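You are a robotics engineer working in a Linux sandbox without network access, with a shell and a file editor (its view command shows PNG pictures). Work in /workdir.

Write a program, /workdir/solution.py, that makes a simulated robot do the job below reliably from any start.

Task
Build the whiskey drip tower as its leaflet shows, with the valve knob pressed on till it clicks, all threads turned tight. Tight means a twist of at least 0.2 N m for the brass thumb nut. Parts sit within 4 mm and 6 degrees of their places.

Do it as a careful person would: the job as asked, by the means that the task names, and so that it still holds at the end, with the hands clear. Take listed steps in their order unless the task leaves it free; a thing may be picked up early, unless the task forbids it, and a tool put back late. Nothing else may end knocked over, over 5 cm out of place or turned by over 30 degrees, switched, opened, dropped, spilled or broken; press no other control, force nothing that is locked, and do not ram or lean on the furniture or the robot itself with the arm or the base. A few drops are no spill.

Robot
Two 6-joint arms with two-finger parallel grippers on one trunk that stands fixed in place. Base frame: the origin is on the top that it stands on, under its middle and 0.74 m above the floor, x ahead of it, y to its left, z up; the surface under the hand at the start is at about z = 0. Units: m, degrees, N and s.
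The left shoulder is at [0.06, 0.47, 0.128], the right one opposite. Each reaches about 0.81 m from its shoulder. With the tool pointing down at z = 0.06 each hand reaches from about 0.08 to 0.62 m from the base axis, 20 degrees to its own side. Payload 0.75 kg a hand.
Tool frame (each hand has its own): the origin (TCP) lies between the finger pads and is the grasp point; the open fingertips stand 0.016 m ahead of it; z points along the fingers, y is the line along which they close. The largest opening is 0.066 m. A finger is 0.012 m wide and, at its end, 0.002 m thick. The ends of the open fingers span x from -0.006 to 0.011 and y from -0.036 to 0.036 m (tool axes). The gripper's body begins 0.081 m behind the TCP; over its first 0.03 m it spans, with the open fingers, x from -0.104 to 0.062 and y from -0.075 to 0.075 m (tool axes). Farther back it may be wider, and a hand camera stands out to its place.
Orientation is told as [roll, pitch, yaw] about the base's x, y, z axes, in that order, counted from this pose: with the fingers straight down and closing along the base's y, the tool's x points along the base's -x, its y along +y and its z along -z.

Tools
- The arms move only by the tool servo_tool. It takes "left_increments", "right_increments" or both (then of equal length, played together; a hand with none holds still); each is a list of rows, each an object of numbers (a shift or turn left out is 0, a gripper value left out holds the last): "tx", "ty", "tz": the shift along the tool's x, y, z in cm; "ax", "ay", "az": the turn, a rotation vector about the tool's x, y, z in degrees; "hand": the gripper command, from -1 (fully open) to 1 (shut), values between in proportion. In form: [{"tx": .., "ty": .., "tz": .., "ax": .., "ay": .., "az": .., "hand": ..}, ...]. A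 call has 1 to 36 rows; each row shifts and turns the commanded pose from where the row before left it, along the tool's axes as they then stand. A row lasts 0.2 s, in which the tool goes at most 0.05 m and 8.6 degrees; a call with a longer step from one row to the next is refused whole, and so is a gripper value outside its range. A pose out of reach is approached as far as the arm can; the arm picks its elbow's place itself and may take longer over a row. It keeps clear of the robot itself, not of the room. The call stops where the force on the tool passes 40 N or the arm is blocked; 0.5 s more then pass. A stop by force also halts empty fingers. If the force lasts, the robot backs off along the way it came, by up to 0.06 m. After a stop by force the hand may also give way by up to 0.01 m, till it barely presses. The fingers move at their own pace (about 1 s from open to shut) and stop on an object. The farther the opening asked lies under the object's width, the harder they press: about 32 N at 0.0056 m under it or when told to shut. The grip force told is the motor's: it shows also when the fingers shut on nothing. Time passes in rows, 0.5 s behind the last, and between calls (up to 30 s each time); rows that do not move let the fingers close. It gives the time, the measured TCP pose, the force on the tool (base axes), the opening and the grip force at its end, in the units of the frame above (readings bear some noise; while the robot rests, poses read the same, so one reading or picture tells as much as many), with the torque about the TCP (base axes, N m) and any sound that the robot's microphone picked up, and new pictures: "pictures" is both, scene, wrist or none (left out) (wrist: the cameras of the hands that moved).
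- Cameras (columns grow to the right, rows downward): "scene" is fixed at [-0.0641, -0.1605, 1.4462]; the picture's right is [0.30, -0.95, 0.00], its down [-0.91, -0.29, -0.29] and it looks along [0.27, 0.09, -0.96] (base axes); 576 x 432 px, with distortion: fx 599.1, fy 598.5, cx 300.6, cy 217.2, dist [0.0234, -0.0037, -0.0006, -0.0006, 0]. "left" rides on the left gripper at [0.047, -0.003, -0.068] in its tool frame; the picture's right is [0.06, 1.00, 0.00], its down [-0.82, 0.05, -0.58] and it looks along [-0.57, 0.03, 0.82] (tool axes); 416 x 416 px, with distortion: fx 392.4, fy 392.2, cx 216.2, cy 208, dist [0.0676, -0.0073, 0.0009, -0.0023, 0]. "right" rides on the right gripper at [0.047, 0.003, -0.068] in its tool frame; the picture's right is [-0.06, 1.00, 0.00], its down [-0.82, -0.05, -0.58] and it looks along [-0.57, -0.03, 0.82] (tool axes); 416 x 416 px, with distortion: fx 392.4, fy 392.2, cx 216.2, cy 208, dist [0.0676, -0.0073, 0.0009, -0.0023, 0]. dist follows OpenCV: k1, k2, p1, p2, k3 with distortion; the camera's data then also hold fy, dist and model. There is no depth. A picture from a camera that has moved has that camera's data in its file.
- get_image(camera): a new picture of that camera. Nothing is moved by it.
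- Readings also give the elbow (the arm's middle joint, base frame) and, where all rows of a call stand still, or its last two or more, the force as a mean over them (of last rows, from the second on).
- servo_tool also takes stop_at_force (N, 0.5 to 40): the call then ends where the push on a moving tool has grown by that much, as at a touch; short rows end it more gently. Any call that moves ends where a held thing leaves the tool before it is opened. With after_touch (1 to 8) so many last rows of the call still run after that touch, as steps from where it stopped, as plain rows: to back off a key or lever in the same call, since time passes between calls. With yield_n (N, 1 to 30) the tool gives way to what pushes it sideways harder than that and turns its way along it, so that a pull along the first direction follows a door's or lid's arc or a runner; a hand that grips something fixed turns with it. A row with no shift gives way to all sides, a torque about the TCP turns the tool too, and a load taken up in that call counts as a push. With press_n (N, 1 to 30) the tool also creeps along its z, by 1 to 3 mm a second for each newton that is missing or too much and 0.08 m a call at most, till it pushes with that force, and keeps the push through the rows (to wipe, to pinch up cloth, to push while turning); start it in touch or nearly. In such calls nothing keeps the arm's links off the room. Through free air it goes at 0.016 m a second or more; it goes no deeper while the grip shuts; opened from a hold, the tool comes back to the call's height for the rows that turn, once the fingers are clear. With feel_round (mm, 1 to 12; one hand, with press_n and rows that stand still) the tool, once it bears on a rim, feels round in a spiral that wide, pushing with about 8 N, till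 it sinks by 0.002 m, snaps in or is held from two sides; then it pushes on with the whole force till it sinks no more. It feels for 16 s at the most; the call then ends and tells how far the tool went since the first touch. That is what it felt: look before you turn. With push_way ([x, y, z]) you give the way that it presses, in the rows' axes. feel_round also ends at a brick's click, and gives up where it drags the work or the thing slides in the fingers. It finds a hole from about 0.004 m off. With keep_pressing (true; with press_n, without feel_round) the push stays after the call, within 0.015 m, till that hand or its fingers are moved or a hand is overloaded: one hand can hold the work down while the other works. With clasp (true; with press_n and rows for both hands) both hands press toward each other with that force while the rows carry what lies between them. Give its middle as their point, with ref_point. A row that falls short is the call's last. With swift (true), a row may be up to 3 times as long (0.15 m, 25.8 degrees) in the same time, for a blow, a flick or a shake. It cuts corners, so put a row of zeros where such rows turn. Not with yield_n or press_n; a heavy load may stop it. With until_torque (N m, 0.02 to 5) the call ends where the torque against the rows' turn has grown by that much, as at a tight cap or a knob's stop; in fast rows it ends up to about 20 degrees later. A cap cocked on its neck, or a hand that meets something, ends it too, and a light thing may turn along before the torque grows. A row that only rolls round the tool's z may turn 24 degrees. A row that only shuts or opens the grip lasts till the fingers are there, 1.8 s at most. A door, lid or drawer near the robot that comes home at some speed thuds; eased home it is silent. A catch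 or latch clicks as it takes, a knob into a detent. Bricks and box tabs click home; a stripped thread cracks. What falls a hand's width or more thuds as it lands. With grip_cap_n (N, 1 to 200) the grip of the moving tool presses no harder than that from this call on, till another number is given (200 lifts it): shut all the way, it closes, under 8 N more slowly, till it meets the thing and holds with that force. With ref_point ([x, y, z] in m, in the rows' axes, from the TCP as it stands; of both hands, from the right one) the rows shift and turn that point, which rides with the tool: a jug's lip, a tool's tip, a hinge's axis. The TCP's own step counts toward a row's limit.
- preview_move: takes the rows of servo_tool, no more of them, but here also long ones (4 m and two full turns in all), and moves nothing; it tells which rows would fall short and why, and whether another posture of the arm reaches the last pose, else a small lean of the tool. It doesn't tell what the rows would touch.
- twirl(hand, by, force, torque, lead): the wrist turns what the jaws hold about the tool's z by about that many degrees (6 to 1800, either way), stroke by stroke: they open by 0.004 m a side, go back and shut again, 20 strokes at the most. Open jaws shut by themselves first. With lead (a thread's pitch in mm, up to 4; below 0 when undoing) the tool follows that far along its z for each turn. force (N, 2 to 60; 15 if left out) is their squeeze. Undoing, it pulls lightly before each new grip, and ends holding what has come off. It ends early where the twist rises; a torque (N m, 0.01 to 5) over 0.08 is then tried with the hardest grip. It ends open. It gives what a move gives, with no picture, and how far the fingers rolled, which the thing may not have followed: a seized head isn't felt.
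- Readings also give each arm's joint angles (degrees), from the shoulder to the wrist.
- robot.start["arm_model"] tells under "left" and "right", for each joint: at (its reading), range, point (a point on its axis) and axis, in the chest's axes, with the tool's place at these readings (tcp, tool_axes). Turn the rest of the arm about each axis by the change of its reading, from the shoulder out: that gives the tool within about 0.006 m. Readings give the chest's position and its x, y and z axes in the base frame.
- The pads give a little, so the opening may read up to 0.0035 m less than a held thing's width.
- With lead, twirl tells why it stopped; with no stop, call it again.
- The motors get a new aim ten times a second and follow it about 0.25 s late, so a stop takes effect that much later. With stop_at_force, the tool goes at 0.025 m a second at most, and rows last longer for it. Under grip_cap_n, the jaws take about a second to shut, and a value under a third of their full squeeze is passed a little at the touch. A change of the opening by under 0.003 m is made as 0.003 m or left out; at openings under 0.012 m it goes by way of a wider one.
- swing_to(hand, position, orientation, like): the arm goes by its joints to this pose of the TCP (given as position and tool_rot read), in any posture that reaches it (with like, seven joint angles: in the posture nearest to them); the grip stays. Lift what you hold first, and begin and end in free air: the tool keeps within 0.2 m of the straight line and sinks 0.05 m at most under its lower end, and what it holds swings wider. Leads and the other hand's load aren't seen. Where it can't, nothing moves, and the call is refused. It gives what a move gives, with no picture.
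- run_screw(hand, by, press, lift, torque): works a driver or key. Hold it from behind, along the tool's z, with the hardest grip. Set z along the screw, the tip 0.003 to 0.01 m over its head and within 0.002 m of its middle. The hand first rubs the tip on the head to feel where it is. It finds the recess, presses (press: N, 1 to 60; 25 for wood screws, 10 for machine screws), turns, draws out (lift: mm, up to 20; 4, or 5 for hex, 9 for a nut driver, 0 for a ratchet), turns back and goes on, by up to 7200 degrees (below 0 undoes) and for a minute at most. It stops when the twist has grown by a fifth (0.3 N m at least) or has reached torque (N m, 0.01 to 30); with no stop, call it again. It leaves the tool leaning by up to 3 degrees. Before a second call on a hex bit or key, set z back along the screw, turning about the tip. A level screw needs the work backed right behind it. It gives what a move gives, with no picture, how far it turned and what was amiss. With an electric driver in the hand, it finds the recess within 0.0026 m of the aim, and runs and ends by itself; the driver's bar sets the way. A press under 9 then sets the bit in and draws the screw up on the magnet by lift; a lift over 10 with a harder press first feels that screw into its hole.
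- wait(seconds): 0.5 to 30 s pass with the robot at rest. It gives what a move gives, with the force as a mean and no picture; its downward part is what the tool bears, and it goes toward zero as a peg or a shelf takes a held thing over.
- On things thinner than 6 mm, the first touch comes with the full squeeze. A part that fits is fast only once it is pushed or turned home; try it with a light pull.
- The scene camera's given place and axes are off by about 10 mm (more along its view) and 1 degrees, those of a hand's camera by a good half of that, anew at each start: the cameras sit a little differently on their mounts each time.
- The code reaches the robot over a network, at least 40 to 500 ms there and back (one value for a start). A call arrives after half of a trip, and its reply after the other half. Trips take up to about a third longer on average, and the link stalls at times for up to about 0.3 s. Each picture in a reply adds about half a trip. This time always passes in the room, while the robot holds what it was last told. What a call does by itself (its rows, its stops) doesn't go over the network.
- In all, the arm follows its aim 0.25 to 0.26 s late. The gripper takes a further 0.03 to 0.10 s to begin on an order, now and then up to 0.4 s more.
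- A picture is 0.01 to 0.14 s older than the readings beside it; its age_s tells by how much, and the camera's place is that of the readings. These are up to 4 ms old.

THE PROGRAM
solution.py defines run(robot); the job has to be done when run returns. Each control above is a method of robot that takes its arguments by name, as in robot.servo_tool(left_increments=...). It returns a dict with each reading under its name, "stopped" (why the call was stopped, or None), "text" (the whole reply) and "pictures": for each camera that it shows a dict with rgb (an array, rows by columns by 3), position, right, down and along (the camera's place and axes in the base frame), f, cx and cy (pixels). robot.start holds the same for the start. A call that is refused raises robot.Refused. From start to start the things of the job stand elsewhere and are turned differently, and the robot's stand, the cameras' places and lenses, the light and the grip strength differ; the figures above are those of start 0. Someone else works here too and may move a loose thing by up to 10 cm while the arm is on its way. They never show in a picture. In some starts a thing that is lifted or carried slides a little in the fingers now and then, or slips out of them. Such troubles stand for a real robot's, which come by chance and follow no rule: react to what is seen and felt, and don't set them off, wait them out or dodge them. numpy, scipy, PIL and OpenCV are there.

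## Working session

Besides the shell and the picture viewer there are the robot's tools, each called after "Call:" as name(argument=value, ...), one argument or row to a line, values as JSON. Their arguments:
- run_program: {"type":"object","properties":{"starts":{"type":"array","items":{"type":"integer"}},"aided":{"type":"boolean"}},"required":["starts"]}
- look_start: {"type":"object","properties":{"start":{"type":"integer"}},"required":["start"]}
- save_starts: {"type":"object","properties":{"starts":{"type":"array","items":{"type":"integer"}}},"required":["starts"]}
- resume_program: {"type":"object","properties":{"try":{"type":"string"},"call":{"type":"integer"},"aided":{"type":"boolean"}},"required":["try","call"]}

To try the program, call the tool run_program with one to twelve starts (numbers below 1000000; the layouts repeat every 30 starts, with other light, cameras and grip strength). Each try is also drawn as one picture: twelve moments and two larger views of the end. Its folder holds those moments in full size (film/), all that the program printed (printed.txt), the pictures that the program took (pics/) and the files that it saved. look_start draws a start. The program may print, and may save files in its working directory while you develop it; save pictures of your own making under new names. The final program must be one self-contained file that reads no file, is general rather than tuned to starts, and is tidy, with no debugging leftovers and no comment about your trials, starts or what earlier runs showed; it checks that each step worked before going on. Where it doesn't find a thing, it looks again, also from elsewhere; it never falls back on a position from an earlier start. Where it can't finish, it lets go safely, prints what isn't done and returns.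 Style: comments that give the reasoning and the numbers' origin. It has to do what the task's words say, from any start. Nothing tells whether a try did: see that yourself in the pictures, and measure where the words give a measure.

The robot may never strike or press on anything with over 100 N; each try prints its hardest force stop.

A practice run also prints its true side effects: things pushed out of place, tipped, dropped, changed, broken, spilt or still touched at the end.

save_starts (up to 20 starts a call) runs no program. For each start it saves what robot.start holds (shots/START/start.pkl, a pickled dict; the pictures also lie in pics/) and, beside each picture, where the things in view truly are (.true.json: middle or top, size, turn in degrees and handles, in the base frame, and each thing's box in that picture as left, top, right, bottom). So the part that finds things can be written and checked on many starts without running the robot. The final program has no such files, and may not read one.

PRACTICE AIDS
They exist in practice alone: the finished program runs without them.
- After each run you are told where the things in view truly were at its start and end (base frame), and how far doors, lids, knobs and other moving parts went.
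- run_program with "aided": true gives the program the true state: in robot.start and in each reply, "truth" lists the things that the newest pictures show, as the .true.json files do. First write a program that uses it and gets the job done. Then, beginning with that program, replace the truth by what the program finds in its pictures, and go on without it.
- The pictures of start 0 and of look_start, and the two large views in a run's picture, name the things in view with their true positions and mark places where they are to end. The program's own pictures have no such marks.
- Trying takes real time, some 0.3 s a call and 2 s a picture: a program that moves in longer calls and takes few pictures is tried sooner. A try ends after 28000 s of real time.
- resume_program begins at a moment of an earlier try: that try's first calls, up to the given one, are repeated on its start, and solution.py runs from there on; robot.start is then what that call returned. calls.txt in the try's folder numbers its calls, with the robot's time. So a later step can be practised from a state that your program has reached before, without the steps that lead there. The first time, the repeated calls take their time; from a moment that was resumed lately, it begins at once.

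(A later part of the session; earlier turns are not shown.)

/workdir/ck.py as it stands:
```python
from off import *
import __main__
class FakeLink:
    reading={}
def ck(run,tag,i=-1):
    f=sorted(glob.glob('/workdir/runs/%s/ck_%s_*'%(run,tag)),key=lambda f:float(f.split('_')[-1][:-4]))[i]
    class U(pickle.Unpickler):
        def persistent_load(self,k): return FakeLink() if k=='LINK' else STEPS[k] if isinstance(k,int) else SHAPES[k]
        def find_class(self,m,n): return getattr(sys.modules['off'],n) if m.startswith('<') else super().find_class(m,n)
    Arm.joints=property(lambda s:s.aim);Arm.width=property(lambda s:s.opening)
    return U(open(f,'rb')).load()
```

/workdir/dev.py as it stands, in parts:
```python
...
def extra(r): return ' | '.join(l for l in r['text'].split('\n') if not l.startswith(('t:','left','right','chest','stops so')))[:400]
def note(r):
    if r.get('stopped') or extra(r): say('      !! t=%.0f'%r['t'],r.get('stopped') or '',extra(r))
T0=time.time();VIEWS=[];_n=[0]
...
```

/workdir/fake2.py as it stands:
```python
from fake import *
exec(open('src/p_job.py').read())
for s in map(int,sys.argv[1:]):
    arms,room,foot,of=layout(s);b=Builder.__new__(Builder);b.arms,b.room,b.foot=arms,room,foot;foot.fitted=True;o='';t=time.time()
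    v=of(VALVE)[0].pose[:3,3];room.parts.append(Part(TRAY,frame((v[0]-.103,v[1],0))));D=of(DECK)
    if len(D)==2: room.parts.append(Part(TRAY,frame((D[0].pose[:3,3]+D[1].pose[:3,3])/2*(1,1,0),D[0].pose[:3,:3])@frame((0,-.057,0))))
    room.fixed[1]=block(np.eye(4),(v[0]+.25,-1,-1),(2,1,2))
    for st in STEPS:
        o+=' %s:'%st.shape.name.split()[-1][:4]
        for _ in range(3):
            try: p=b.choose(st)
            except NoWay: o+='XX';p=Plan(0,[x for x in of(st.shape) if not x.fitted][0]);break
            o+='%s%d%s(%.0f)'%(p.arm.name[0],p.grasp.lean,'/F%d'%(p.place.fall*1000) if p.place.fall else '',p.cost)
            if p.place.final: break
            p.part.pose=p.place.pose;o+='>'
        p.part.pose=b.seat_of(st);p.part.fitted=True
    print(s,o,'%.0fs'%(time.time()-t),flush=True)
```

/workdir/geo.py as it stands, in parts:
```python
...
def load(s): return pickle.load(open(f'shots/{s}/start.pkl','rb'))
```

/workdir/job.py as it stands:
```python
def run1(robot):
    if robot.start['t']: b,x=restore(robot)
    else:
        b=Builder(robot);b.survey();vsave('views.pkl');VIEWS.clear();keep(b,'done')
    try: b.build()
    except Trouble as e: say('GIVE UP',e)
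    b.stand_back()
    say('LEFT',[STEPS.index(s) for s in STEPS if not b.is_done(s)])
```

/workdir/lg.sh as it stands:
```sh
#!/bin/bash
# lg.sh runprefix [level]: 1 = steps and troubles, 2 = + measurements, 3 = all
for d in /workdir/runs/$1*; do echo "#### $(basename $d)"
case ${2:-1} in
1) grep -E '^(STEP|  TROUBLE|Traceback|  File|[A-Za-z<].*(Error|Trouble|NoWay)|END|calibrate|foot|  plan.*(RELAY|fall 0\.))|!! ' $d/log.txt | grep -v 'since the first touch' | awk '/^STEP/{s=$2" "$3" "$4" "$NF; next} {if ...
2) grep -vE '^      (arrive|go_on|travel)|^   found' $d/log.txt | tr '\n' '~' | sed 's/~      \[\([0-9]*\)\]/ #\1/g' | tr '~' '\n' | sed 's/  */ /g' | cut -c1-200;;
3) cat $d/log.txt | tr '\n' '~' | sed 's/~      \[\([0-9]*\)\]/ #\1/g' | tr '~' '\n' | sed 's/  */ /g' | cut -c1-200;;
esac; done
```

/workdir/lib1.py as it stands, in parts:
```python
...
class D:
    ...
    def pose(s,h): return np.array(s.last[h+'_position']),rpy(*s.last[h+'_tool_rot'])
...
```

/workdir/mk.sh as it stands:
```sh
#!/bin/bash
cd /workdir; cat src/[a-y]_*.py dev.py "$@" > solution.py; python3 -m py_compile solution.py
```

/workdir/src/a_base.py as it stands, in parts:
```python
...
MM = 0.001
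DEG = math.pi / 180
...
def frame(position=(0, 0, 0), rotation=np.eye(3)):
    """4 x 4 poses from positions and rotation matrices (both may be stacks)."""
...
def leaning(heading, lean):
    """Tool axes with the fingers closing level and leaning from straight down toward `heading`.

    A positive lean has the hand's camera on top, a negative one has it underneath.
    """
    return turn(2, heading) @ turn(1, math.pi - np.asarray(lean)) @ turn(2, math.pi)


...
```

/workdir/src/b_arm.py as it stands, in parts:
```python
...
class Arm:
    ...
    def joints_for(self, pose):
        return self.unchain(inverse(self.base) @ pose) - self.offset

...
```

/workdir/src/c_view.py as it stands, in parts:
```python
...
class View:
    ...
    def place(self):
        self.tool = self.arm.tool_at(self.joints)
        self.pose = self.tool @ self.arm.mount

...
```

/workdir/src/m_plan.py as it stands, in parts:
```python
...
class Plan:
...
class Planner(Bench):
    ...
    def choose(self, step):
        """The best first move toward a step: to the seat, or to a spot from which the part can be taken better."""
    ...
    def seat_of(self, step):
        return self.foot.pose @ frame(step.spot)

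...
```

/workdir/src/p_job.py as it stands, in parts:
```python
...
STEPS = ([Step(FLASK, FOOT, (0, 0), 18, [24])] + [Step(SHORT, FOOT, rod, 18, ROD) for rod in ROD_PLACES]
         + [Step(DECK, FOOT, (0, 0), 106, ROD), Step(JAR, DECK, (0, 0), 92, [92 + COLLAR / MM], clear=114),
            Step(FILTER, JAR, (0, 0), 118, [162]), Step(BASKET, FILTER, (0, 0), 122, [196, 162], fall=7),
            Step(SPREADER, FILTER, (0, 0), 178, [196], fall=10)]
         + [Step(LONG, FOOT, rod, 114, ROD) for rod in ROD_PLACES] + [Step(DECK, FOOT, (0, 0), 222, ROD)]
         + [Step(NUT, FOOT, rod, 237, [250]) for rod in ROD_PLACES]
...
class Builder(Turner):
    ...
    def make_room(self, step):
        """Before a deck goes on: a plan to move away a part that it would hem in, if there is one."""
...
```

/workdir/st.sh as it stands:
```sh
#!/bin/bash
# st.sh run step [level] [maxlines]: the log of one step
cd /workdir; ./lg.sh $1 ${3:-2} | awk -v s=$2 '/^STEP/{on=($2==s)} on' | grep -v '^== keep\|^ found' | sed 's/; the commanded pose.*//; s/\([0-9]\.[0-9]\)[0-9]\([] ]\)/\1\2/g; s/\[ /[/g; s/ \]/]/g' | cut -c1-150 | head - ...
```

```bash
cd /workdir && python3 - <<'E'
import re
s=open('ck.py').read()
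s=s.replace("    return U(open(f,'rb')).load()","    b,x=U(open(f,'rb')).load()\n    for k,v in dict(failed=[],shaken=False,plan=None,weighed=set()).items(): b.__dict__.setdefault(k,v)\n    return b,x")
open('ck.py','w').write(s)
s=open('fake2.py').read()
s=s.replace("foot.fitted=True;o=''","foot.fitted=True;b.failed=[];b.weighed=set();o=''")
s=s.replace("        for _ in range(3):\n            try: p=b.choose(st)","        for _ in range(5):\n            try: p=b.make_room(st) or b.choose(st)")
s=s.replace("o+='%s%d%s(%.0f)'%(p.arm.name[0]","o+=('' if p.part.shape is st.shape else '['+p.part.shape.name.split()[-1]+']')+'%s%d%s(%.0f)'%(p.arm.name[0]")
open('fake2.py','w').write(s)
E
ls shots | tr '\n' ' '; (timeout 500 python3 fake2.py 0 1 2 3 4 5 6 7 > /tmp/a.txt 2>&1 &  timeout 500 python3 fake2.py 8 9 10 11 12 13 14 15 > /tmp/b.txt 2>&1; wait); cat /tmp/a.txt /tmp/b.txt | cut -c1-420
```

```text
0 1 10 11 12 13 14 15 16 17 18 19 2 20 21 22 23 24 25 26 27 28 29 3 30 31 32 33 34 35 36 37 38 39 4 5 6 7 8 9 0  flas:r-64(1) spac:l57(1) spac:l50(1) spac:l-57(1) deck:l44(1) jar:r-72(2) filt:l-50(0) bask:r-72/F7(2) spre:r-44/F10(1) spac:l57(1) spac:l50(1) spac:l57(1) deck:l-44(0) nut:l-44(0) nut:l-44(0) nut:l-38(4) tank:r-50(0) rod:r-50(1) lid:r-50(1) knob:r16(5)>r-50(0) 40s
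1  flas:r-64(1) spac:l50(1) spac:r-57(1) spac:l50(1) deck:l-50(1) jar:r-64(1) filt:r50(0) bask:r-64/F7(1) spre:r-31/F10(1) spac:l50(1) spac:r-50(1) spac:l-50(1) deck:l-31(6) nut:l-44(0) nut:l-57(2) nut:l-38(1) tank:r-44(0) rod:r-50(1) lid:r-38(0) knob:r16(5)>r-44(0) 37s
2  flas:r-64(1) spac:l-57(1) spac:l50(1) spac:l-57(1) deck:l44(1) jar:l-72(2) filt:r-50(0) bask:r-24/F7(1) spre:r44/F10(1) spac:l-50(1) spac:l50(1) spac:l50(1) deck:l-44(0) nut:l-44(0) nut:l-44(0) nut:l16(5)>l-44(0) tank:r50(0) rod:r-50(1) lid:r-38(1) knob:r16(5)>r-44(0) 48s
3  flas:r-64(1) spac:l57(1) spac:l50(1) spac:l50(1) deck:l44(1) jar:r-80(2) filt:r-50(0) bask:r-72/F7(2) spre:r-31/F10(1) spac:l-44(1) spac:l50(1) spac:l50(1) deck:l-44(0) nut:l-44(0) nut:l-44(0) nut:l-31(1) tank:r-44(0) rod:r-50(1) lid:r-44(1) knob:r-44(1) 22s
4  flas:r-64(1) spac:l50(1) spac:l50(1) spac:l57(1) deck:l-50(1) jar:r-72(2) filt:r50(0) bask:r-24/F7(1) spre:r-44/F10(0) spac:l50(1) spac:l50(1) spac:l-44(1) deck:l-31(0) nut:l-44(0) nut:l-44(0) nut:XX tank:r-44(0) rod:r-50(1) lid:r-44(0) knob:l-44(1) 30s
5  flas:r-64(1) spac:r-57(1) spac:l50(1) spac:l-57(1) deck:l-50(1) jar:l-72(2) filt:r-50(0) bask:r-24/F7(1) spre:l-44/F10(1) spac:l-50(1) spac:l50(1) spac:l50(1) deck:l-44(0) nut:l-44(0) nut:l-44(0) nut:l-31(1) tank:r-44(0) rod:r-50(1) lid:r-44(1) knob:r16(5)>r-44(0) 37s
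6  flas:l-64(1) spac:l50(1) spac:l50(1) spac:l-64(1) deck:l44(1) jar:r-72(2) filt:r57(1) bask:l-24/F7(2) spre:r-44/F10(0) spac:l57(1) spac:l50(1) spac:l-50(1) deck:l-44(0) nut:l-44(0) nut:l-44(0) nut:l-44(1) tank:r-50(0) rod:r-57(1) lid:l-44(0) knob:r-50(1) 20s
7  flas:r-64(1) spac:l50(1) spac:l50(1) spac:l44(1) deck:l44(1) jar:r-16(2) filt:r-50(0) bask:r-24/F7(2) spre:r38/F10(1) spac:l50(1) spac:l50(1) spac:l-50(1) deck:l-44(0) nut:l-44(0) nut:l-24(1) nut:l16(5)>l-44(0) tank:r-44(0) rod:r-50(1) lid:r-44(0) knob:r-44(1) 37s
8  flas:r-64(1) spac:l50(1) spac:l50(1) spac:l57(1) deck:l44(1) jar:r-72(2) filt:r-57(0) bask:r-72/F7(2) spre:r-44/F10(1) spac:l-50(1) spac:l50(1) spac:l-44(1) deck:l-44(0) nut:l-44(0) nut:l38(0) nut:l16(5)>l-44(0) tank:l-44(0) rod:r-50(1) lid:r-44(0) knob:r-44(0) 35s
9  flas:r-64(1) spac:l50(1) spac:l50(1) spac:l57(1) deck:l44(1) jar:l-64(1) filt:r-57(0) bask:r-24/F7(1) spre:r-44/F10(1) spac:l50(1) spac:l-50(1) spac:l-44(1) deck:l-38(0) nut:l-44(0) nut:l-44(0) nut:l-44(0) tank:r44(0) rod:r-50(1) lid:r-38(1) knob:r-31(1) 24s
10  flas:r-64(1) spac:l57(1) spac:l50(1) spac:l50(1) deck:l44(1) jar:r-80(2) filt:r-50(0) bask:r-72/F7(2) spre:r31/F10(1) spac:l-44(1) spac:l50(1) spac:l50(1) deck:l-44(0) nut:l-44(0) nut:l-44(0) nut:l38(1) tank:r-44(0) rod:r-50(1) lid:l-44(0) knob:r-16(5)>r-44(0) 36s
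11  flas:l-64(1) spac:l50(1) spac:l50(1) spac:l-72(2) deck:l44(1) jar:l-64(1) filt:r-57(0) bask:r-72/F7(2) spre:r38/F10(1) spac:l50(1) spac:l50(1) spac:l-50(1) deck:l-44(0) nut:l-44(0) nut:l-44(0) nut:l-44(1) tank:r-50(0) rod:r-50(1) lid:r-44(1) knob:r-16(5)>r-50(0) 35s
12  flas:r-64(1) spac:l50(1) spac:r-57(1) spac:r38(2)>l50(1) deck:l-50(1) jar:r-64(1) filt:r-50(0) bask:r-64/F7(1) spre:r38/F10(1) spac:l50(1) spac:r50(1) spac:l50(1) deck:l31(3)>l-38(1) nut:l-44(0) nut:l-50(1) nut:l38(0) tank:l-50(0) rod:r-50(1) lid:r-50(0) knob:r16(5)>r-50(0) 48s
13  flas:r-64(1) spac:l50(1) spac:l57(1) spac:l50(1) deck:l-50(1) jar:l-64(1) filt:r50(0) bask:r16/F7(1) spre:r24/F10(1) spac:l-50(1) spac:l-44(1) spac:l50(1) deck:l31(0) nut:l38(0) nut:l-44(0) nut:l-44(0) tank:r-44(0) rod:r-50(1) lid:r-38(1) knob:XX 31s
14  flas:r-64(1) spac:l50(1) spac:l50(1) spac:r50(1) deck:[nut]l-16(2)>l44(1) jar:r-16(2) filt:r50(1) bask:r-72/F7(2) spre:r-38/F10(1) spac:l50(1) spac:l50(1) spac:l-50(2) deck:l-44(0) nut:l-44(0) nut:l38(0) nut:l-44(1) tank:l-44(0) rod:r-50(1) lid:r-44(0) knob:r-44(0) 24s
15  flas:r-64(1) spac:r50(1) spac:l50(1) spac:l50(1) deck:l-24(5)>r44(2) jar:r-64(1) filt:r-50(0) bask:r-64/F7(1) spre:r31/F10(1) spac:l-50(1) spac:l50(1) spac:l50(1) deck:l-44(0) nut:l-44(0) nut:l-44(0) nut:l-38(1) tank:l-44(0) rod:r-50(1) lid:r-44(0) knob:l-44(0) 26s
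```

```bash
cd /workdir && cat > t32.py <<'E'
from ck import *
import sys
for s in sys.argv[1:]:
    b,_=ck('040_start'+s,'done',0);o='';t=time.time()
    for a in b.arms: a.aim=a.joints_for(frame((0.33, -0.41 * a.side, 0.33), leaning(math.pi, -10 * DEG)))
    for st in STEPS:
        o+=' %s:'%st.shape.name.split()[-1][:4]
        loose=[x for x in b.room.parts if x.shape is st.shape and not x.fitted]
        if not loose: o+='none';continue
        for _ in range(5):
            try: p=b.make_room(st) or b.choose(st)
            except NoWay: o+='XX%s'%(loose[0].pose[:3,3]/MM).round();p=Plan(0,loose[0]);break
            o+=('' if p.part.shape is st.shape else '['+p.part.shape.name.split()[-1]+']')+'%s%d%s(%.0f)'%(p.arm.name[0],p.grasp.lean,'/F%d'%(p.place.fall*1000) if p.place.fall else '',p.cost)
            if p.place.final: break
            p.part.pose=p.place.pose;o+='>'
        p.part.pose=b.seat_of(st);p.part.fitted=True
    print(s,o,'%.0fs'%(time.time()-t),flush=True)
E
(timeout 550 python3 t32.py 60 61 62 63 64 65 > /tmp/a.txt 2>&1 &  timeout 550 python3 t32.py 67 68 69 70 73 77 > /tmp/b.txt 2>&1; wait); cat /tmp/a.txt /tmp/b.txt | cut -c1-420
```

```text
60  flas:r64(1) spac:l-57(1) spac:l50(1) spac:l-57(1) deck:l-50(1) jar:r-72(2) filt:l-50(0) bask:r-72/F7(2) spre:r-44/F10(1) spac:l-50(1) spac:l50(1) spac:l57(1) deck:l-44(0) nut:l-44(0) nut:l-44(0) nut:l-44(1) tank:r-50(0) rod:r-50(1) lid:r-50(0) knob:r-50(1) 23s
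61  flas:r-64(1) spac:l50(1) spac:r-57(1) spac:l50(1) deck:l-50(1) jar:r-64(1) filt:r50(1) bask:r-72/F7(1) spre:r31/F10(1) spac:l50(1) spac:r-50(1) spac:l-50(1) deck:l31(3)>l38(1) nut:l-44(0) nut:l-57(1) nut:l-44(0) tank:r-44(0) rod:r-50(1) lid:r-38(0) knob:r-38(1) 27s
62  flas:r-64(1) spac:l-64(1) spac:l50(1) spac:l-57(1) deck:l44(1) jar:l-72(2) filt:r-50(0) bask:r-24/F7(1) spre:r44/F10(1) spac:l-50(1) spac:l50(1) spac:l57(1) deck:l-44(0) nut:l-44(0) nut:l-44(1) nut:l-44(1) tank:r44(0) rod:r-50(1) lid:r-44(0) knob:r-38(0) 22s
63  flas:r-64(1) spac:l57(1) spac:l50(1) spac:l50(1) deck:l44(1) jar:r-80(2) filt:r-50(0) bask:r-24/F7(2) spre:r-31/F10(1) spac:l-44(1) spac:l50(1) spac:l50(1) deck:l-44(0) nut:l-44(1) nut:l-44(1) nut:l-38(1) tank:r-44(0) rod:r-50(1) lid:r-44(0) knob:r-44(1) 26s
64  flas:r-64(1) spac:l50(1) spac:l50(1) spac:l57(1) deck:l-50(1) jar:r-72(2) filt:r50(0) bask:r-24/F7(1) spre:r-44/F10(0) spac:l50(1) spac:l50(1) spac:l-44(1) deck:l-31(0) nut:l-44(0) nut:l-44(1) nut:l-44(1) tank:r-44(0) rod:r-50(1) lid:r-44(0) knob:r-44(0) 23s
65  flas:r-64(1) spac:r-57(1) spac:l50(1) spac:l-57(1) deck:l-50(2) jar:l-72(2) filt:r-50(0) bask:r-24/F7(2) spre:l-44/F10(1) spac:l-50(1) spac:l50(1) spac:l50(1) deck:l-44(0) nut:l-44(0) nut:l-31(0) nut:l-44(1) tank:r-44(0) rod:r-50(1) lid:r-44(0) knob:r-44(1) 24s
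67  flas:r-64(1) spac:l50(1) spac:l50(1) spac:l44(1) deck:l44(1) jar:r-16(2) filt:r-50(0) bask:r-24/F7(2) spre:r38/F10(1) spac:l50(1) spac:l50(1) spac:l50(1) deck:l-44(0) nut:l-44(0) nut:l-44(1) nut:l-44(1) tank:r-44(0) rod:r-50(1) lid:r-44(0) knob:r-44(1) 24s
68  flas:r-64(1) spac:l50(1) spac:l50(1) spac:l57(1) deck:[knob]r-31(1)>l44(1) jar:r-72(2) filt:r-57(0) bask:r-72/F7(2) spre:r-44/F10(0) spac:l-50(1) spac:l50(1) spac:l-44(1) deck:l-44(0) nut:l44(0) nut:l-44(0) nut:l-44(1) tank:l-44(0) rod:r-50(1) lid:r-44(0) knob:r-44(0) 32s
69  flas:r-64(1) spac:l50(1) spac:l50(1) spac:l57(1) deck:l44(1) jar:l-64(1) filt:r-57(0) bask:r-24/F7(1) spre:r24/F10(1) spac:l50(1) spac:l-50(1) spac:l-44(1) deck:l-38(0) nut:l-44(1) nut:l-44(1) nut:l-44(1) tank:r44(0) rod:r-50(1) lid:r-44(0) knob:r-44(1) 29s
70  flas:r-64(1) spac:l57(1) spac:l50(1) spac:l50(1) deck:l44(1) jar:r-80(2) filt:r-50(0) bask:r-72/F7(2) spre:r44/F10(1) spac:l-44(1) spac:l50(1) spac:l50(1) deck:l-44(0) nut:l-44(1) nut:l-44(1) nut:l-44(1) tank:r-50(0) rod:r-50(1) lid:r-44(0) knob:r-44(0) 22s
73  flas:r-64(1) spac:l50(1) spac:l57(1) spac:l50(1) deck:l-50(1) jar:l-64(1) filt:r-50(0) bask:r-24/F7(1) spre:r24/F10(1) spac:l-50(1) spac:l-44(1) spac:l50(1) deck:l31(0) nut:l-44(1) nut:l-38(1) nut:l31(1) tank:r-44(0) rod:r-50(1) lid:r-44(0) knob:r-38(1) 25s
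77  flas:r-64(1) spac:r-64(1) spac:l50(1) spac:r50(1) deck:l-24(5)>r44(2) jar:r-16(2) filt:r-50(0) bask:r-24/F7(1) spre:r38/F10(1) spac:r-50(1) spac:l50(1) spac:r-50(1) deck:l-50(0) nut:r-44(1) nut:l-38(0) nut:l-50(1) tank:r50(0) rod:r-50(1) lid:r-44(0) knob:r-44(1) 23s
```

```bash
cd /workdir && cat > chk.py <<'E'
import ast,sys,builtins,glob,re
src=''.join(open(f).read() for f in sorted(glob.glob('src/[a-y]_*.py')))
src='\n'.join(l for l in src.split('\n') if not l.endswith('#D'))
T=ast.parse(src);g={};exec(compile(T,'x','exec'),g)
import symtable
def walk(t):
    for s in t.get_symbols():
        if s.is_global() and s.is_referenced() and s.get_name() not in g and not hasattr(builtins,s.get_name()): print('undefined',s.get_name(),t.get_name())
        if t.get_type()=='function' and s.is_local() and s.is_assigned() and not s.is_referenced() and not s.get_name().startswith('_') and not any(s.get_name() in c.get_identifiers() for c in t.get_children()): print('unused local',s.get_name(),t.get_name())
    for c in t.get_children(): walk(c)
walk(symtable.symtable(src,'x','exec'))
stored={n.attr for n in ast.walk(T) if isinstance(n,ast.Attribute) and isinstance(n.ctx,ast.Store)}|{n.name for n in ast.walk(T) if isinstance(n,ast.FunctionDef)}
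loaded={n.attr for n in ast.walk(T) if isinstance(n,ast.Attribute) and isinstance(n.ctx,ast.Load) and not (isinstance(n.value,ast.Name) and n.value.id in('np','cv2','math','re','copy','functools','itertools','contextlib','collections','ndimage','linalg','optimize','csgraph','Rotation'))}
import numpy as np
print('unknown attrs',sorted(a for a in loaded-stored if not any(hasattr(x,a) for x in(np.zeros(1),[],{},set(),''))))
names={n.id for n in ast.walk(T) if isinstance(n,ast.Name) and isinstance(n.ctx,ast.Load)}
print('unused',sorted(k for k in (set(g)|stored) if k not in names|loaded and not k.startswith('__')))
print('lines',src.count('\n'),'long',[i for i,l in enumerate(src.split('\n'),1) if len(l)>120].__len__())
E
python3 chk.py; tail -3 runs/037_start6/calls.txt; sed -n 718,722p runs/037_start6/calls.txt | cut -c1-150; ls runs/037_start6/*.pkl runs/039_start6/*.pkl
```

```text
undefined side top
undefined x top
undefined y top
undefined z top
undefined radius top
undefined back top
undefined point top
undefined heading top
undefined width top
undefined rod top
unused local marks paced
unused local elbow arm_balls
unused local wrist arm_balls
unused local upper arm_balls
unused local pad arm_solids
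unused local centre bands
unused local arm rests
unused local around views_of
unused local tilts find_parts
unused local angle find_foot
unused local y find_slab
unused local leans grasps
unused local spot choose
unused local setting choose
unused local onward choose
unused local trouble build
unknown attrs ['GRAIN', 'Refused', 'as_matrix', 'as_rotvec', 'cholesky', 'default_rng', 'detectAndCompute', 'distance', 'elements', 'get_image', 'inv', 'knnMatch', 'norm', 'normal', 'pt', 'queryIdx', 'random', 'reduce', 'solve', 'start', 'svd', 'trainIdx', 'x']
unused ['on_level', 'wrap']
lines 2492 long 20
756 1707.2 s servo_tool
757 1709.3 s servo_tool
758 1709.7 s get_image
718 1624.0 s servo_tool
719 1625.4 s servo_tool
720 1627.4 s servo_tool
721 1627.8 s get_image
722 1633.7 s servo_tool
runs/037_start6/ck_done11_1421.9.pkl
runs/037_start6/ck_done12_1543.4.pkl
runs/037_start6/ck_done16_1627.4.pkl
runs/037_start6/ck_trouble_1667.2.pkl
runs/037_start6/ck_trouble_1709.3.pkl
runs/037_start6/track.pkl
runs/039_start6/ck_done17_1701.4.pkl
runs/039_start6/ck_done18_1834.4.pkl
runs/039_start6/ck_done19_1935.3.pkl
runs/039_start6/track.pkl
```

```bash
cd /workdir && ./st.sh 039 19 3 60; ./st.sh 039 18 3 40 | tail -22
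```

```text
STEP 19 black valve knob t=1834
 plan right lean -50 w 22.0 cost 0.9 fall 0 from [669.5 -252.4 1.2] 
 refit [-0.5 0.0 -0.4] z 0.8 tilt 3.1 score 0.7 0.7 #17
 refit [-0.1 -0.0 -0.1] z 0.7 tilt 1.5 score 0.6 0.5 #18
 arrive [2.2 0.6 13.6]
 arrive [1.3 0.4 2.2]
 arrive [-0.4 -0.2 -1.1]
 arrive [-0.3 -0.0 -0.3]
 go_on [-0.4 -0.6 0.0] F [-5.1 -1.3 1.]
 gripped 20.9 33.0 [1.0 1.0 0.4]
 in hand [-0.3 0.1 -1.5] [0.0 0.1 -0.0] score 0.5 0.5 0 #19
 arrive [-0.4 -1.8 -0.5]
 arrive [0.1 0.3 -0.8]
 measure: load-entry [-0.0 0.1 14.2] tilt [0.2 0.5] seat moved [-0.5 -0.8 -2.0] scores 0.7 0.6 [55, -40, -120] #20
 arrive [0.7 -0.5 0.6]
 arrive [-1.2 0.2 -0.3]
 arrive [1.0 -0.6 0.4]
 arrive [-0.9 0.0 -1.0]
 go_on [-0.4 -0.1 -1.2] F [5. 7.2 2.5]
 bear 4 [-0.4 0.0 1.7] tilt 0.3 F [1.6 2.3 9.] [-0.01, 0.05, -0.0]
 bear 8 [-0.2 -0.1 1.4] tilt 0.4 F [3. 3.6 14.2] [-0.09, 0.02, 0.0]
 bear 12 [-0.8 -1.1 1.2] tilt 0.5 F [-0.5 0.1 15.7] [0.08, -0.1, 0.0]
 bear 16 [-0.7 -1.1 0.9] tilt 0.8 F [2. 2.6 19.4] [0.15, -0.1, 0.0]
 !! t=1924 heard: snap
 bear 20 [-1.0 -1.3 0.0] tilt 0.9 F [0.5 -0.9 24.6] [0.24, -0.13, -0.0]
 bear 24 [-1.4 -0.9 0.0] tilt 1.0 F [3.5 3.7 31.6] [-0.02, -0.09, -0.0]
 bear 28 [-1.3 -0.7 -0.4] tilt 1.2 F [4.8 5. 34.8] [0.11, -0.07, -0.0]
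 bear 32 [-1.5 -0.2 -2.2] tilt 1.1 F [5. 3.6 35.] [0.25, -0.17, 0.0]
 eased [-1.4 -0.6 -1.8] F [0.7 1. 3.3]
 inspect [-0.8 0.8 -0.2] tilt 1.5 score 0.5 #21
END t=1940 real 500
 lowered to 8.4
 in hand [-0.7 0.0 0.3] [-0.6 1.7 0.6] score 0.7 0.7 0 #10
 arrive [-0.9 -4.1 8.2]
 arrive [0.2 0.0 0.9]
 measure: load-entry [-0.8 -0.5 11.3] tilt [0.4 0.2] seat moved [-2.0 -0.3 -2.3] scores 0.8 0.6 [33, -80, -120] #11
 arrive [0.5 -0.8 -0.0]
 arrive [-0.6 0.1 0.6]
 go_on [0.5 -0.6 -0.1] F [3.6 6.3 2.5]
 go_on [0.9 -0.1 -0.2] F [4.5 6.6 2.7]
 go_on [1. 0.2 -7.4] F [3.4 6.1 5.7]
 press [-0.0 -0.0 -0.1] F [4. 6.4 5.3]
 in hand [-0.1 0.0 0.0] [-0.0 0.7 0.0] score 0.7 0.7 0 #12
 go_on [0.4 1.0 -7.] F [3.8 5.4 6.5]
 press [0. -0. -0.0] F [2.3 4.6 6.]
 in hand [-0.1 -0. 0.0] [-0.1 1.2 0.0] score 0.7 0.7 0 #13
 go_on [0.2 0.1 -6.6] F [4.3 6.1 10.3]
 press [0.1 -0.0 -0.0] F [4.3 6. 10.6]
 in hand [-0.3 0.0 -0.7] [-0.1 1.1 0.0] score 0.4 0.4 0 #14
 go_on [0.1 0.6 -6.9] F [3.6 5.4 12.1]
 press [0.1 -0.1 -0.1] F [2.5 2.5 9.9]
 in hand [-0.1 -0.0 0.2] [-0.3 2.1 0.0] score 0.6 0.6 0 #15
 press [-0.5 -0.3 0.4] F [1. 1.2 4.3]
```

```bash
cd /workdir && python3 - <<'E'
s=open('dev.py').read()
s=s.replace("def note(r):\n","CAP=6600\ndef note(r):\n    if time.time()-T0>CAP: raise RuntimeError('time cap')\n")
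open('dev.py','w').write(s)
E
./mk.sh job.py && cp -r src src_bak5
```

```text
(no output)
```

Call:
run_program(
  starts=[96,101,102,104,105,106,108,109,110,111,112,113],
)

```text
start 96: the program ran to its end; ended at 1885 s after 940 calls; force stops 0; side effects: to nut3 is still touched; picture: runs/041_start96/film.png
truly, at the start (base frame, m): tower foot middle [0.411, 0.016, 0.125], turned -77.0 degrees; catch flask middle [0.2, 0.033, 0.034], turned 88.0 degrees; short copper spacer middle [0.269, 0.194, 0.052], turned -90.0 degrees; long black spacer middle [0.319, 0.22, 0.062], turned -90.0 degrees; short copper spacer middle [0.269, 0.244, 0.052], turned -90.0 degrees; long black spacer middle [0.319, 0.27, 0.062], turned -90.0 degrees; short copper spacer middle [0.269, 0.294, 0.052], turned -90.0 degrees; long black spacer middle [0.319, 0.32, 0.062], turned -90.0 degrees; walnut tower deck middle [0.451, 0.386, 0.024], turned -90.0 degrees; walnut tower deck middle [0.451, 0.234, 0.024], turned -90.0 degrees; clear spice jar middle [0.297, -0.439, 0.035], turned -88.0 degrees; stem filter middle [0.553, -0.272, 0.045], turned -108.0 degrees; spice basket middle [0.259, -0.065, 0.028], turned 50.0 degrees; drip spreader middle [0.286, -0.309, 0.016], turned -42.0 degrees; amber whiskey tank middle [0.502, -0.335, 0.037], turned -155.0 degrees; valve rod middle [0.49, -0.27, 0.057], turned -90.0 degrees
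truly, at the end (base frame, m): tower foot middle [0.413, 0.017, 0.125], turned -77.0 degrees; long black spacer middle [0.462, 0.028, 0.168], turned 171.0 degrees; short copper spacer middle [0.382, -0.046, 0.062], turned -137.0 degrees; long black spacer middle [0.382, -0.046, 0.168], turned 171.0 degrees; walnut tower deck middle [0.415, 0.017, 0.226], turned -77.0 degrees; walnut tower deck middle [0.416, 0.018, 0.11], turned -77.0 degrees; amber whiskey tank middle [0.502, -0.335, 0.037], turned -155.0 degrees; valve rod middle [0.49, -0.27, 0.057], turned -90.0 degrees; tank lid middle [0.508, -0.478, 0.01], turned 52.0 degrees; brass thumb nut middle [0.19, 0.475, 0.008], turned 48.0 degrees; brass thumb nut middle [0.247, 0.345, 0.016], turned -156.0 degrees; brass thumb nut middle [0.461, 0.029, 0.238], turned 65.0 degrees; valve knob middle [0.667, -0.252, 0.009], turned -69.0 degrees; tower leaflet middle [0.65, 0.023, 0.133], turned -91.0 degrees; tower glass board middle [0.39, -0.27, 0.016], turned -90.0 degrees; tower frame board middle [0.384, 0.31, 0.017], turned -90.0 degrees

start 101: the simulator could not run this start; take another

start 102: the simulator could not run this start; take another

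start 104: the simulator could not run this start; take another

start 105: the simulator could not run this start; take another

start 106: the simulator could not run this start; take another

start 108: the simulator could not run this start; take another

start 109: the simulator could not run this start; take another

start 110: the program ran to its end; ended at 1927 s after 897 calls; force stops 0; side effects: to nut1 is still touched; picture: runs/041_start110/film.png
truly, at the start (base frame, m): tower foot middle [0.401, 0.005, 0.125], turned -85.0 degrees; catch flask middle [0.373, -0.4, 0.042], turned 76.0 degrees; short copper spacer middle [0.275, 0.175, 0.052], turned -90.0 degrees; long black spacer middle [0.325, 0.2, 0.062], turned -90.0 degrees; short copper spacer middle [0.275, 0.225, 0.052], turned -90.0 degrees; long black spacer middle [0.325, 0.25, 0.062], turned -90.0 degrees; short copper spacer middle [0.275, 0.275, 0.052], turned -90.0 degrees; long black spacer middle [0.325, 0.3, 0.062], turned -90.0 degrees; walnut tower deck middle [0.458, 0.366, 0.024], turned -90.0 degrees; walnut tower deck middle [0.458, 0.214, 0.024], turned -90.0 degrees; clear spice jar middle [0.566, -0.249, 0.032], turned 15.0 degrees; stem filter middle [0.196, -0.055, 0.039], turned 5.0 degrees; spice basket middle [0.325, -0.181, 0.036], turned 1.0 degrees; drip spreader middle [0.29, -0.486, 0.008], turned -20.0 degrees; amber whiskey tank middle [0.13, -0.27, 0.041], turned 160.0 degrees; valve rod middle [0.49, -0.27, 0.057], turned -90.0 degrees
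truly, at the end (base frame, m): tower foot middle [0.401, 0.005, 0.125], turned -84.0 degrees; long black spacer middle [0.45, 0.011, 0.168], turned 171.0 degrees; short copper spacer middle [0.351, 0.055, 0.062], turned -112.0 degrees; long black spacer middle [0.351, 0.055, 0.168], turned -114.0 degrees; short copper spacer middle [0.361, -0.054, 0.062], turned -141.0 degrees; long black spacer middle [0.362, -0.054, 0.168], turned -152.0 degrees; walnut tower deck middle [0.403, 0.006, 0.11], turned -84.0 degrees; walnut tower deck middle [0.404, 0.005, 0.226], turned -84.0 degrees; clear spice jar middle [0.396, 0.004, 0.127], turned 17.0 degrees; stem filter middle [0.397, 0.005, 0.157], turned 19.0 degrees; drip spreader middle [0.397, 0.004, 0.186], turned 77.0 degrees; amber whiskey tank middle [0.13, -0.27, 0.041], turned 160.0 degrees; valve rod middle [0.49, -0.27, 0.057], turned -90.0 degrees; tank lid middle [0.651, -0.366, 0.01], turned -93.0 degrees; brass thumb nut middle [0.45, 0.01, 0.244], turned -89.0 degrees; brass thumb nut middle [0.241, 0.476, 0.008], turned -121.0 degrees

start 111: the simulator could not run this start; take another

start 112: the program ran to its end; ended at 2102 s after 1004 calls; force stops 0; side effects: to nut1 is still touched; picture: runs/041_start112/film.png
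truly, at the start (base frame, m): tower foot middle [0.244, -0.003, 0.125], turned 1.0 degrees; catch flask middle [0.207, -0.159, 0.042], turned 147.0 degrees; short copper spacer middle [0.225, 0.175, 0.052], turned -90.0 degrees; long black spacer middle [0.275, 0.2, 0.062], turned -90.0 degrees; short copper spacer middle [0.225, 0.225, 0.052], turned -90.0 degrees; long black spacer middle [0.275, 0.25, 0.062], turned -90.0 degrees; short copper spacer middle [0.225, 0.275, 0.052], turned -90.0 degrees; long black spacer middle [0.275, 0.3, 0.062], turned -90.0 degrees; walnut tower deck middle [0.408, 0.366, 0.024], turned -90.0 degrees; walnut tower deck middle [0.408, 0.214, 0.024], turned -90.0 degrees; clear spice jar middle [0.309, -0.411, 0.043], turned -101.0 degrees; stem filter middle [0.504, -0.281, 0.044], turned 81.0 degrees; spice basket middle [0.387, -0.147, 0.036], turned -72.0 degrees; drip spreader middle [0.173, -0.382, 0.013], turned -96.0 degrees; amber whiskey tank middle [0.594, -0.328, 0.041], turned 111.0 degrees; valve rod middle [0.44, -0.27, 0.057], turned -90.0 degrees
truly, at the end (base frame, m): tower foot middle [0.244, -0.003, 0.125], turned 2.0 degrees; catch flask middle [0.243, -0.008, 0.052], turned -122.0 degrees; short copper spacer middle [0.244, 0.047, 0.062], turned -112.0 degrees; long black spacer middle [0.243, 0.047, 0.168], turned -111.0 degrees; short copper spacer middle [0.191, -0.049, 0.062], turned -154.0 degrees; long black spacer middle [0.191, -0.049, 0.168], turned -173.0 degrees; short copper spacer middle [0.301, -0.047, 0.062], turned 135.0 degrees; long black spacer middle [0.301, -0.047, 0.168], turned -61.0 degrees; walnut tower deck middle [0.245, 0.0, 0.11], turned 1.0 degrees; walnut tower deck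 middle [0.244, -0.001, 0.226], turned 1.0 degrees; clear spice jar middle [0.244, -0.006, 0.127], turned 5.0 degrees; stem filter middle [0.245, -0.006, 0.157], turned 108.0 degrees; spice basket middle [0.244, -0.007, 0.15], turned -48.0 degrees; drip spreader middle [0.244, -0.007, 0.186], turned -164.0 degrees; amber whiskey tank middle [0.594, -0.328, 0.041], turned 111.0 degrees; valve rod middle [0.44, -0.27, 0.057], turned -90.0 degrees

start 113: the simulator could not run this start; take another
```

```bash
cd /workdir; ls runs | tail -14; for d in runs/041_*; do echo "## $d $(ls $d | tr '\n' ' ' | cut -c1-150)"; tail -4 $d/log.txt 2>/dev/null | cut -c1-200; done; free -g; df -h /workdir | tail -1; nproc
```

```text
040_start73
040_start77
041_start101
041_start102
041_start104
041_start105
041_start106
041_start108
041_start109
041_start110
041_start111
041_start112
041_start113
041_start96
## runs/041_start101 ck_done0_341.7.pkl ck_done1_466.1.pkl ck_done2_580.2.pkl ck_done3_709.9.pkl ck_done4_833.6.pkl ck_done5_967.0.pkl ck_done6_1058.5.pkl ck_done_239.1.pk
      [47]
  TROUBLE the spice basket is nowhere to be seen
== keep trouble 2413.4 cpu 485 real 6455
STEP 7 spice basket t=2413
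## runs/041_start102 ck_done0_281.1.pkl ck_done10_1354.8.pkl ck_done11_1434.5.pkl ck_done12_1644.6.pkl ck_done1_371.9.pkl ck_done2_480.6.pkl ck_done3_564.6.pkl ck_done4_66
      swing [ 1.04 -0.62 -1.43] w 24.3 twist 0.18 [-2.3 -7.1 -0.4]
      back [ 0.03  0.32 -1.06]
   nut [-0.13  0.13 -0.63] z 234.0 gap 4.4 0.73 0.66
      [99]
## runs/041_start104 ck_done0_520.4.pkl ck_done1_627.9.pkl ck_done2_743.8.pkl ck_done3_860.6.pkl ck_done4_961.0.pkl ck_done5_1144.2.pkl ck_done6_1252.5.pkl ck_done7_1357.0
      [74]
      arrive [ 0.45  0.13 -0.41]
      go_on [-0.25 -0.12 -2.45] F [ 6.3 -5.   0.8]
   lowered to 3.5
## runs/041_start105 ck_done0_302.1.pkl ck_done1_400.4.pkl ck_done2_509.0.pkl ck_done3_596.1.pkl ck_done4_749.8.pkl ck_done5_847.8.pkl ck_done6_914.6.pkl ck_done7_1014.7.p
      rub [-1.34 -0.35  1.84] F [ 2.4  1.7 -0.6]
      press [ 0.3  -0.24 -1.54] F [-4.7  6.7  7.7]
   in hand [-1.23 -0.27 -1.  ] [-0.01 -0.31 -0.09] score 0.68 0.68 0
      [95]
## runs/041_start106 ck_done0_325.8.pkl ck_done1_454.4.pkl ck_done2_565.5.pkl ck_done3_683.7.pkl ck_done4_792.5.pkl ck_done5_907.0.pkl ck_done6_995.2.pkl ck_done7_1095.2.p
STEP 8 drip spreader t=1898
   tower [0.19 0.3  0.  ] yaw -0.01 2036
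   inspect [ 1.11 -2.39 -1.5 ] tilt 2.4 score 0.36
      [86]
## runs/041_start108 ck_done0_327.1.pkl ck_done10_1285.1.pkl ck_done11_1393.0.pkl ck_done12_1474.1.pkl ck_done1_423.2.pkl ck_done2_514.9.pkl ck_done3_606.0.pkl ck_done4_70
      [93]
  TROUBLE the nut does not show on its rod
== keep trouble 1766.6 cpu 392 real 6468
STEP 13 brass thumb nut t=1767
## runs/041_start109 ck_done0_316.2.pkl ck_done10_1257.1.pkl ck_done11_1348.6.pkl ck_done12_1441.6.pkl ck_done1_425.8.pkl ck_done2_526.0.pkl ck_done3_622.3.pkl ck_done4_71
      swing [ 0.4   0.49 -0.22] w 24.7 twist 0.10 [-9.3  7.6 -0.7]
      back [-1.11  0.45  0.17]
   nut [ 0.23 -0.14 -0.21] z 231.3 gap 1.7 0.74 0.54
      [91]
## runs/041_start110 calls.txt ck_done0_298.2.pkl ck_done10_1445.1.pkl ck_done11_1537.6.pkl ck_done12_1649.5.pkl ck_done1_414.6.pkl ck_done2_513.1.pkl ck_done3_616.0.pkl c
                           ^^^^^^^^^^^^^^^^^^^^^^^^^^^^^^
RuntimeError: time cap

END t=1920 real 6617
## runs/041_start111 ck_done0_295.7.pkl ck_done10_1426.0.pkl ck_done11_1526.8.pkl ck_done12_1601.4.pkl ck_done1_401.9.pkl ck_done2_496.8.pkl ck_done3_764.5.pkl ck_done4_89
      swing [-0.38 -0.02 -0.25] w 24.3 twist 0.14 [-3.2  3.8 -0.3]
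      back [ 0.45 -0.07 -0.82]
   nut [ 0.14  0.06 -0.46] z 236.3 gap 6.1 0.70 0.69
      [90]
## runs/041_start112 calls.txt ck_done0_315.8.pkl ck_done10_1648.8.pkl ck_done11_1752.3.pkl ck_done12_1829.5.pkl ck_done1_414.1.pkl ck_done2_530.4.pkl ck_done3_640.7.pkl c
                           ^^^^^^^^^^^^^^^^^^^^^^^^^^^^^^
RuntimeError: time cap

END t=2100 real 6602
## runs/041_start113 ck_done0_302.6.pkl ck_done10_1349.9.pkl ck_done11_1439.3.pkl ck_done12_1514.9.pkl ck_done1_409.4.pkl ck_done2_521.0.pkl ck_done3_622.9.pkl ck_done4_72
   nut [ 0.4  -0.04 -0.6 ] z 232.7 gap 2.0 0.72 0.59
      [88]
      swing [-0.57 -0.45  0.32] w 24.4 twist 0.17 [-8.5  7.8 -0.1]
      back [ 0.15  0.02 -0.04]
## runs/041_start96 calls.txt ck_done0_291.5.pkl ck_done10_1230.2.pkl ck_done11_1323.3.pkl ck_done12_1406.7.pkl ck_done1_394.9.pkl ck_done2_492.0.pkl ck_done3_587.6.pkl c
                           ^^^^^^^^^^^^^^^^^^^^^^^^^^^^^^
RuntimeError: time cap

END t=1884 real 6604
               total        used        free      shared  buff/cache   available
Mem:               3           0           3           0           0           3
Swap:              0           0           0
/dev/vda        252G  8.0G   74G  10% /
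2
```

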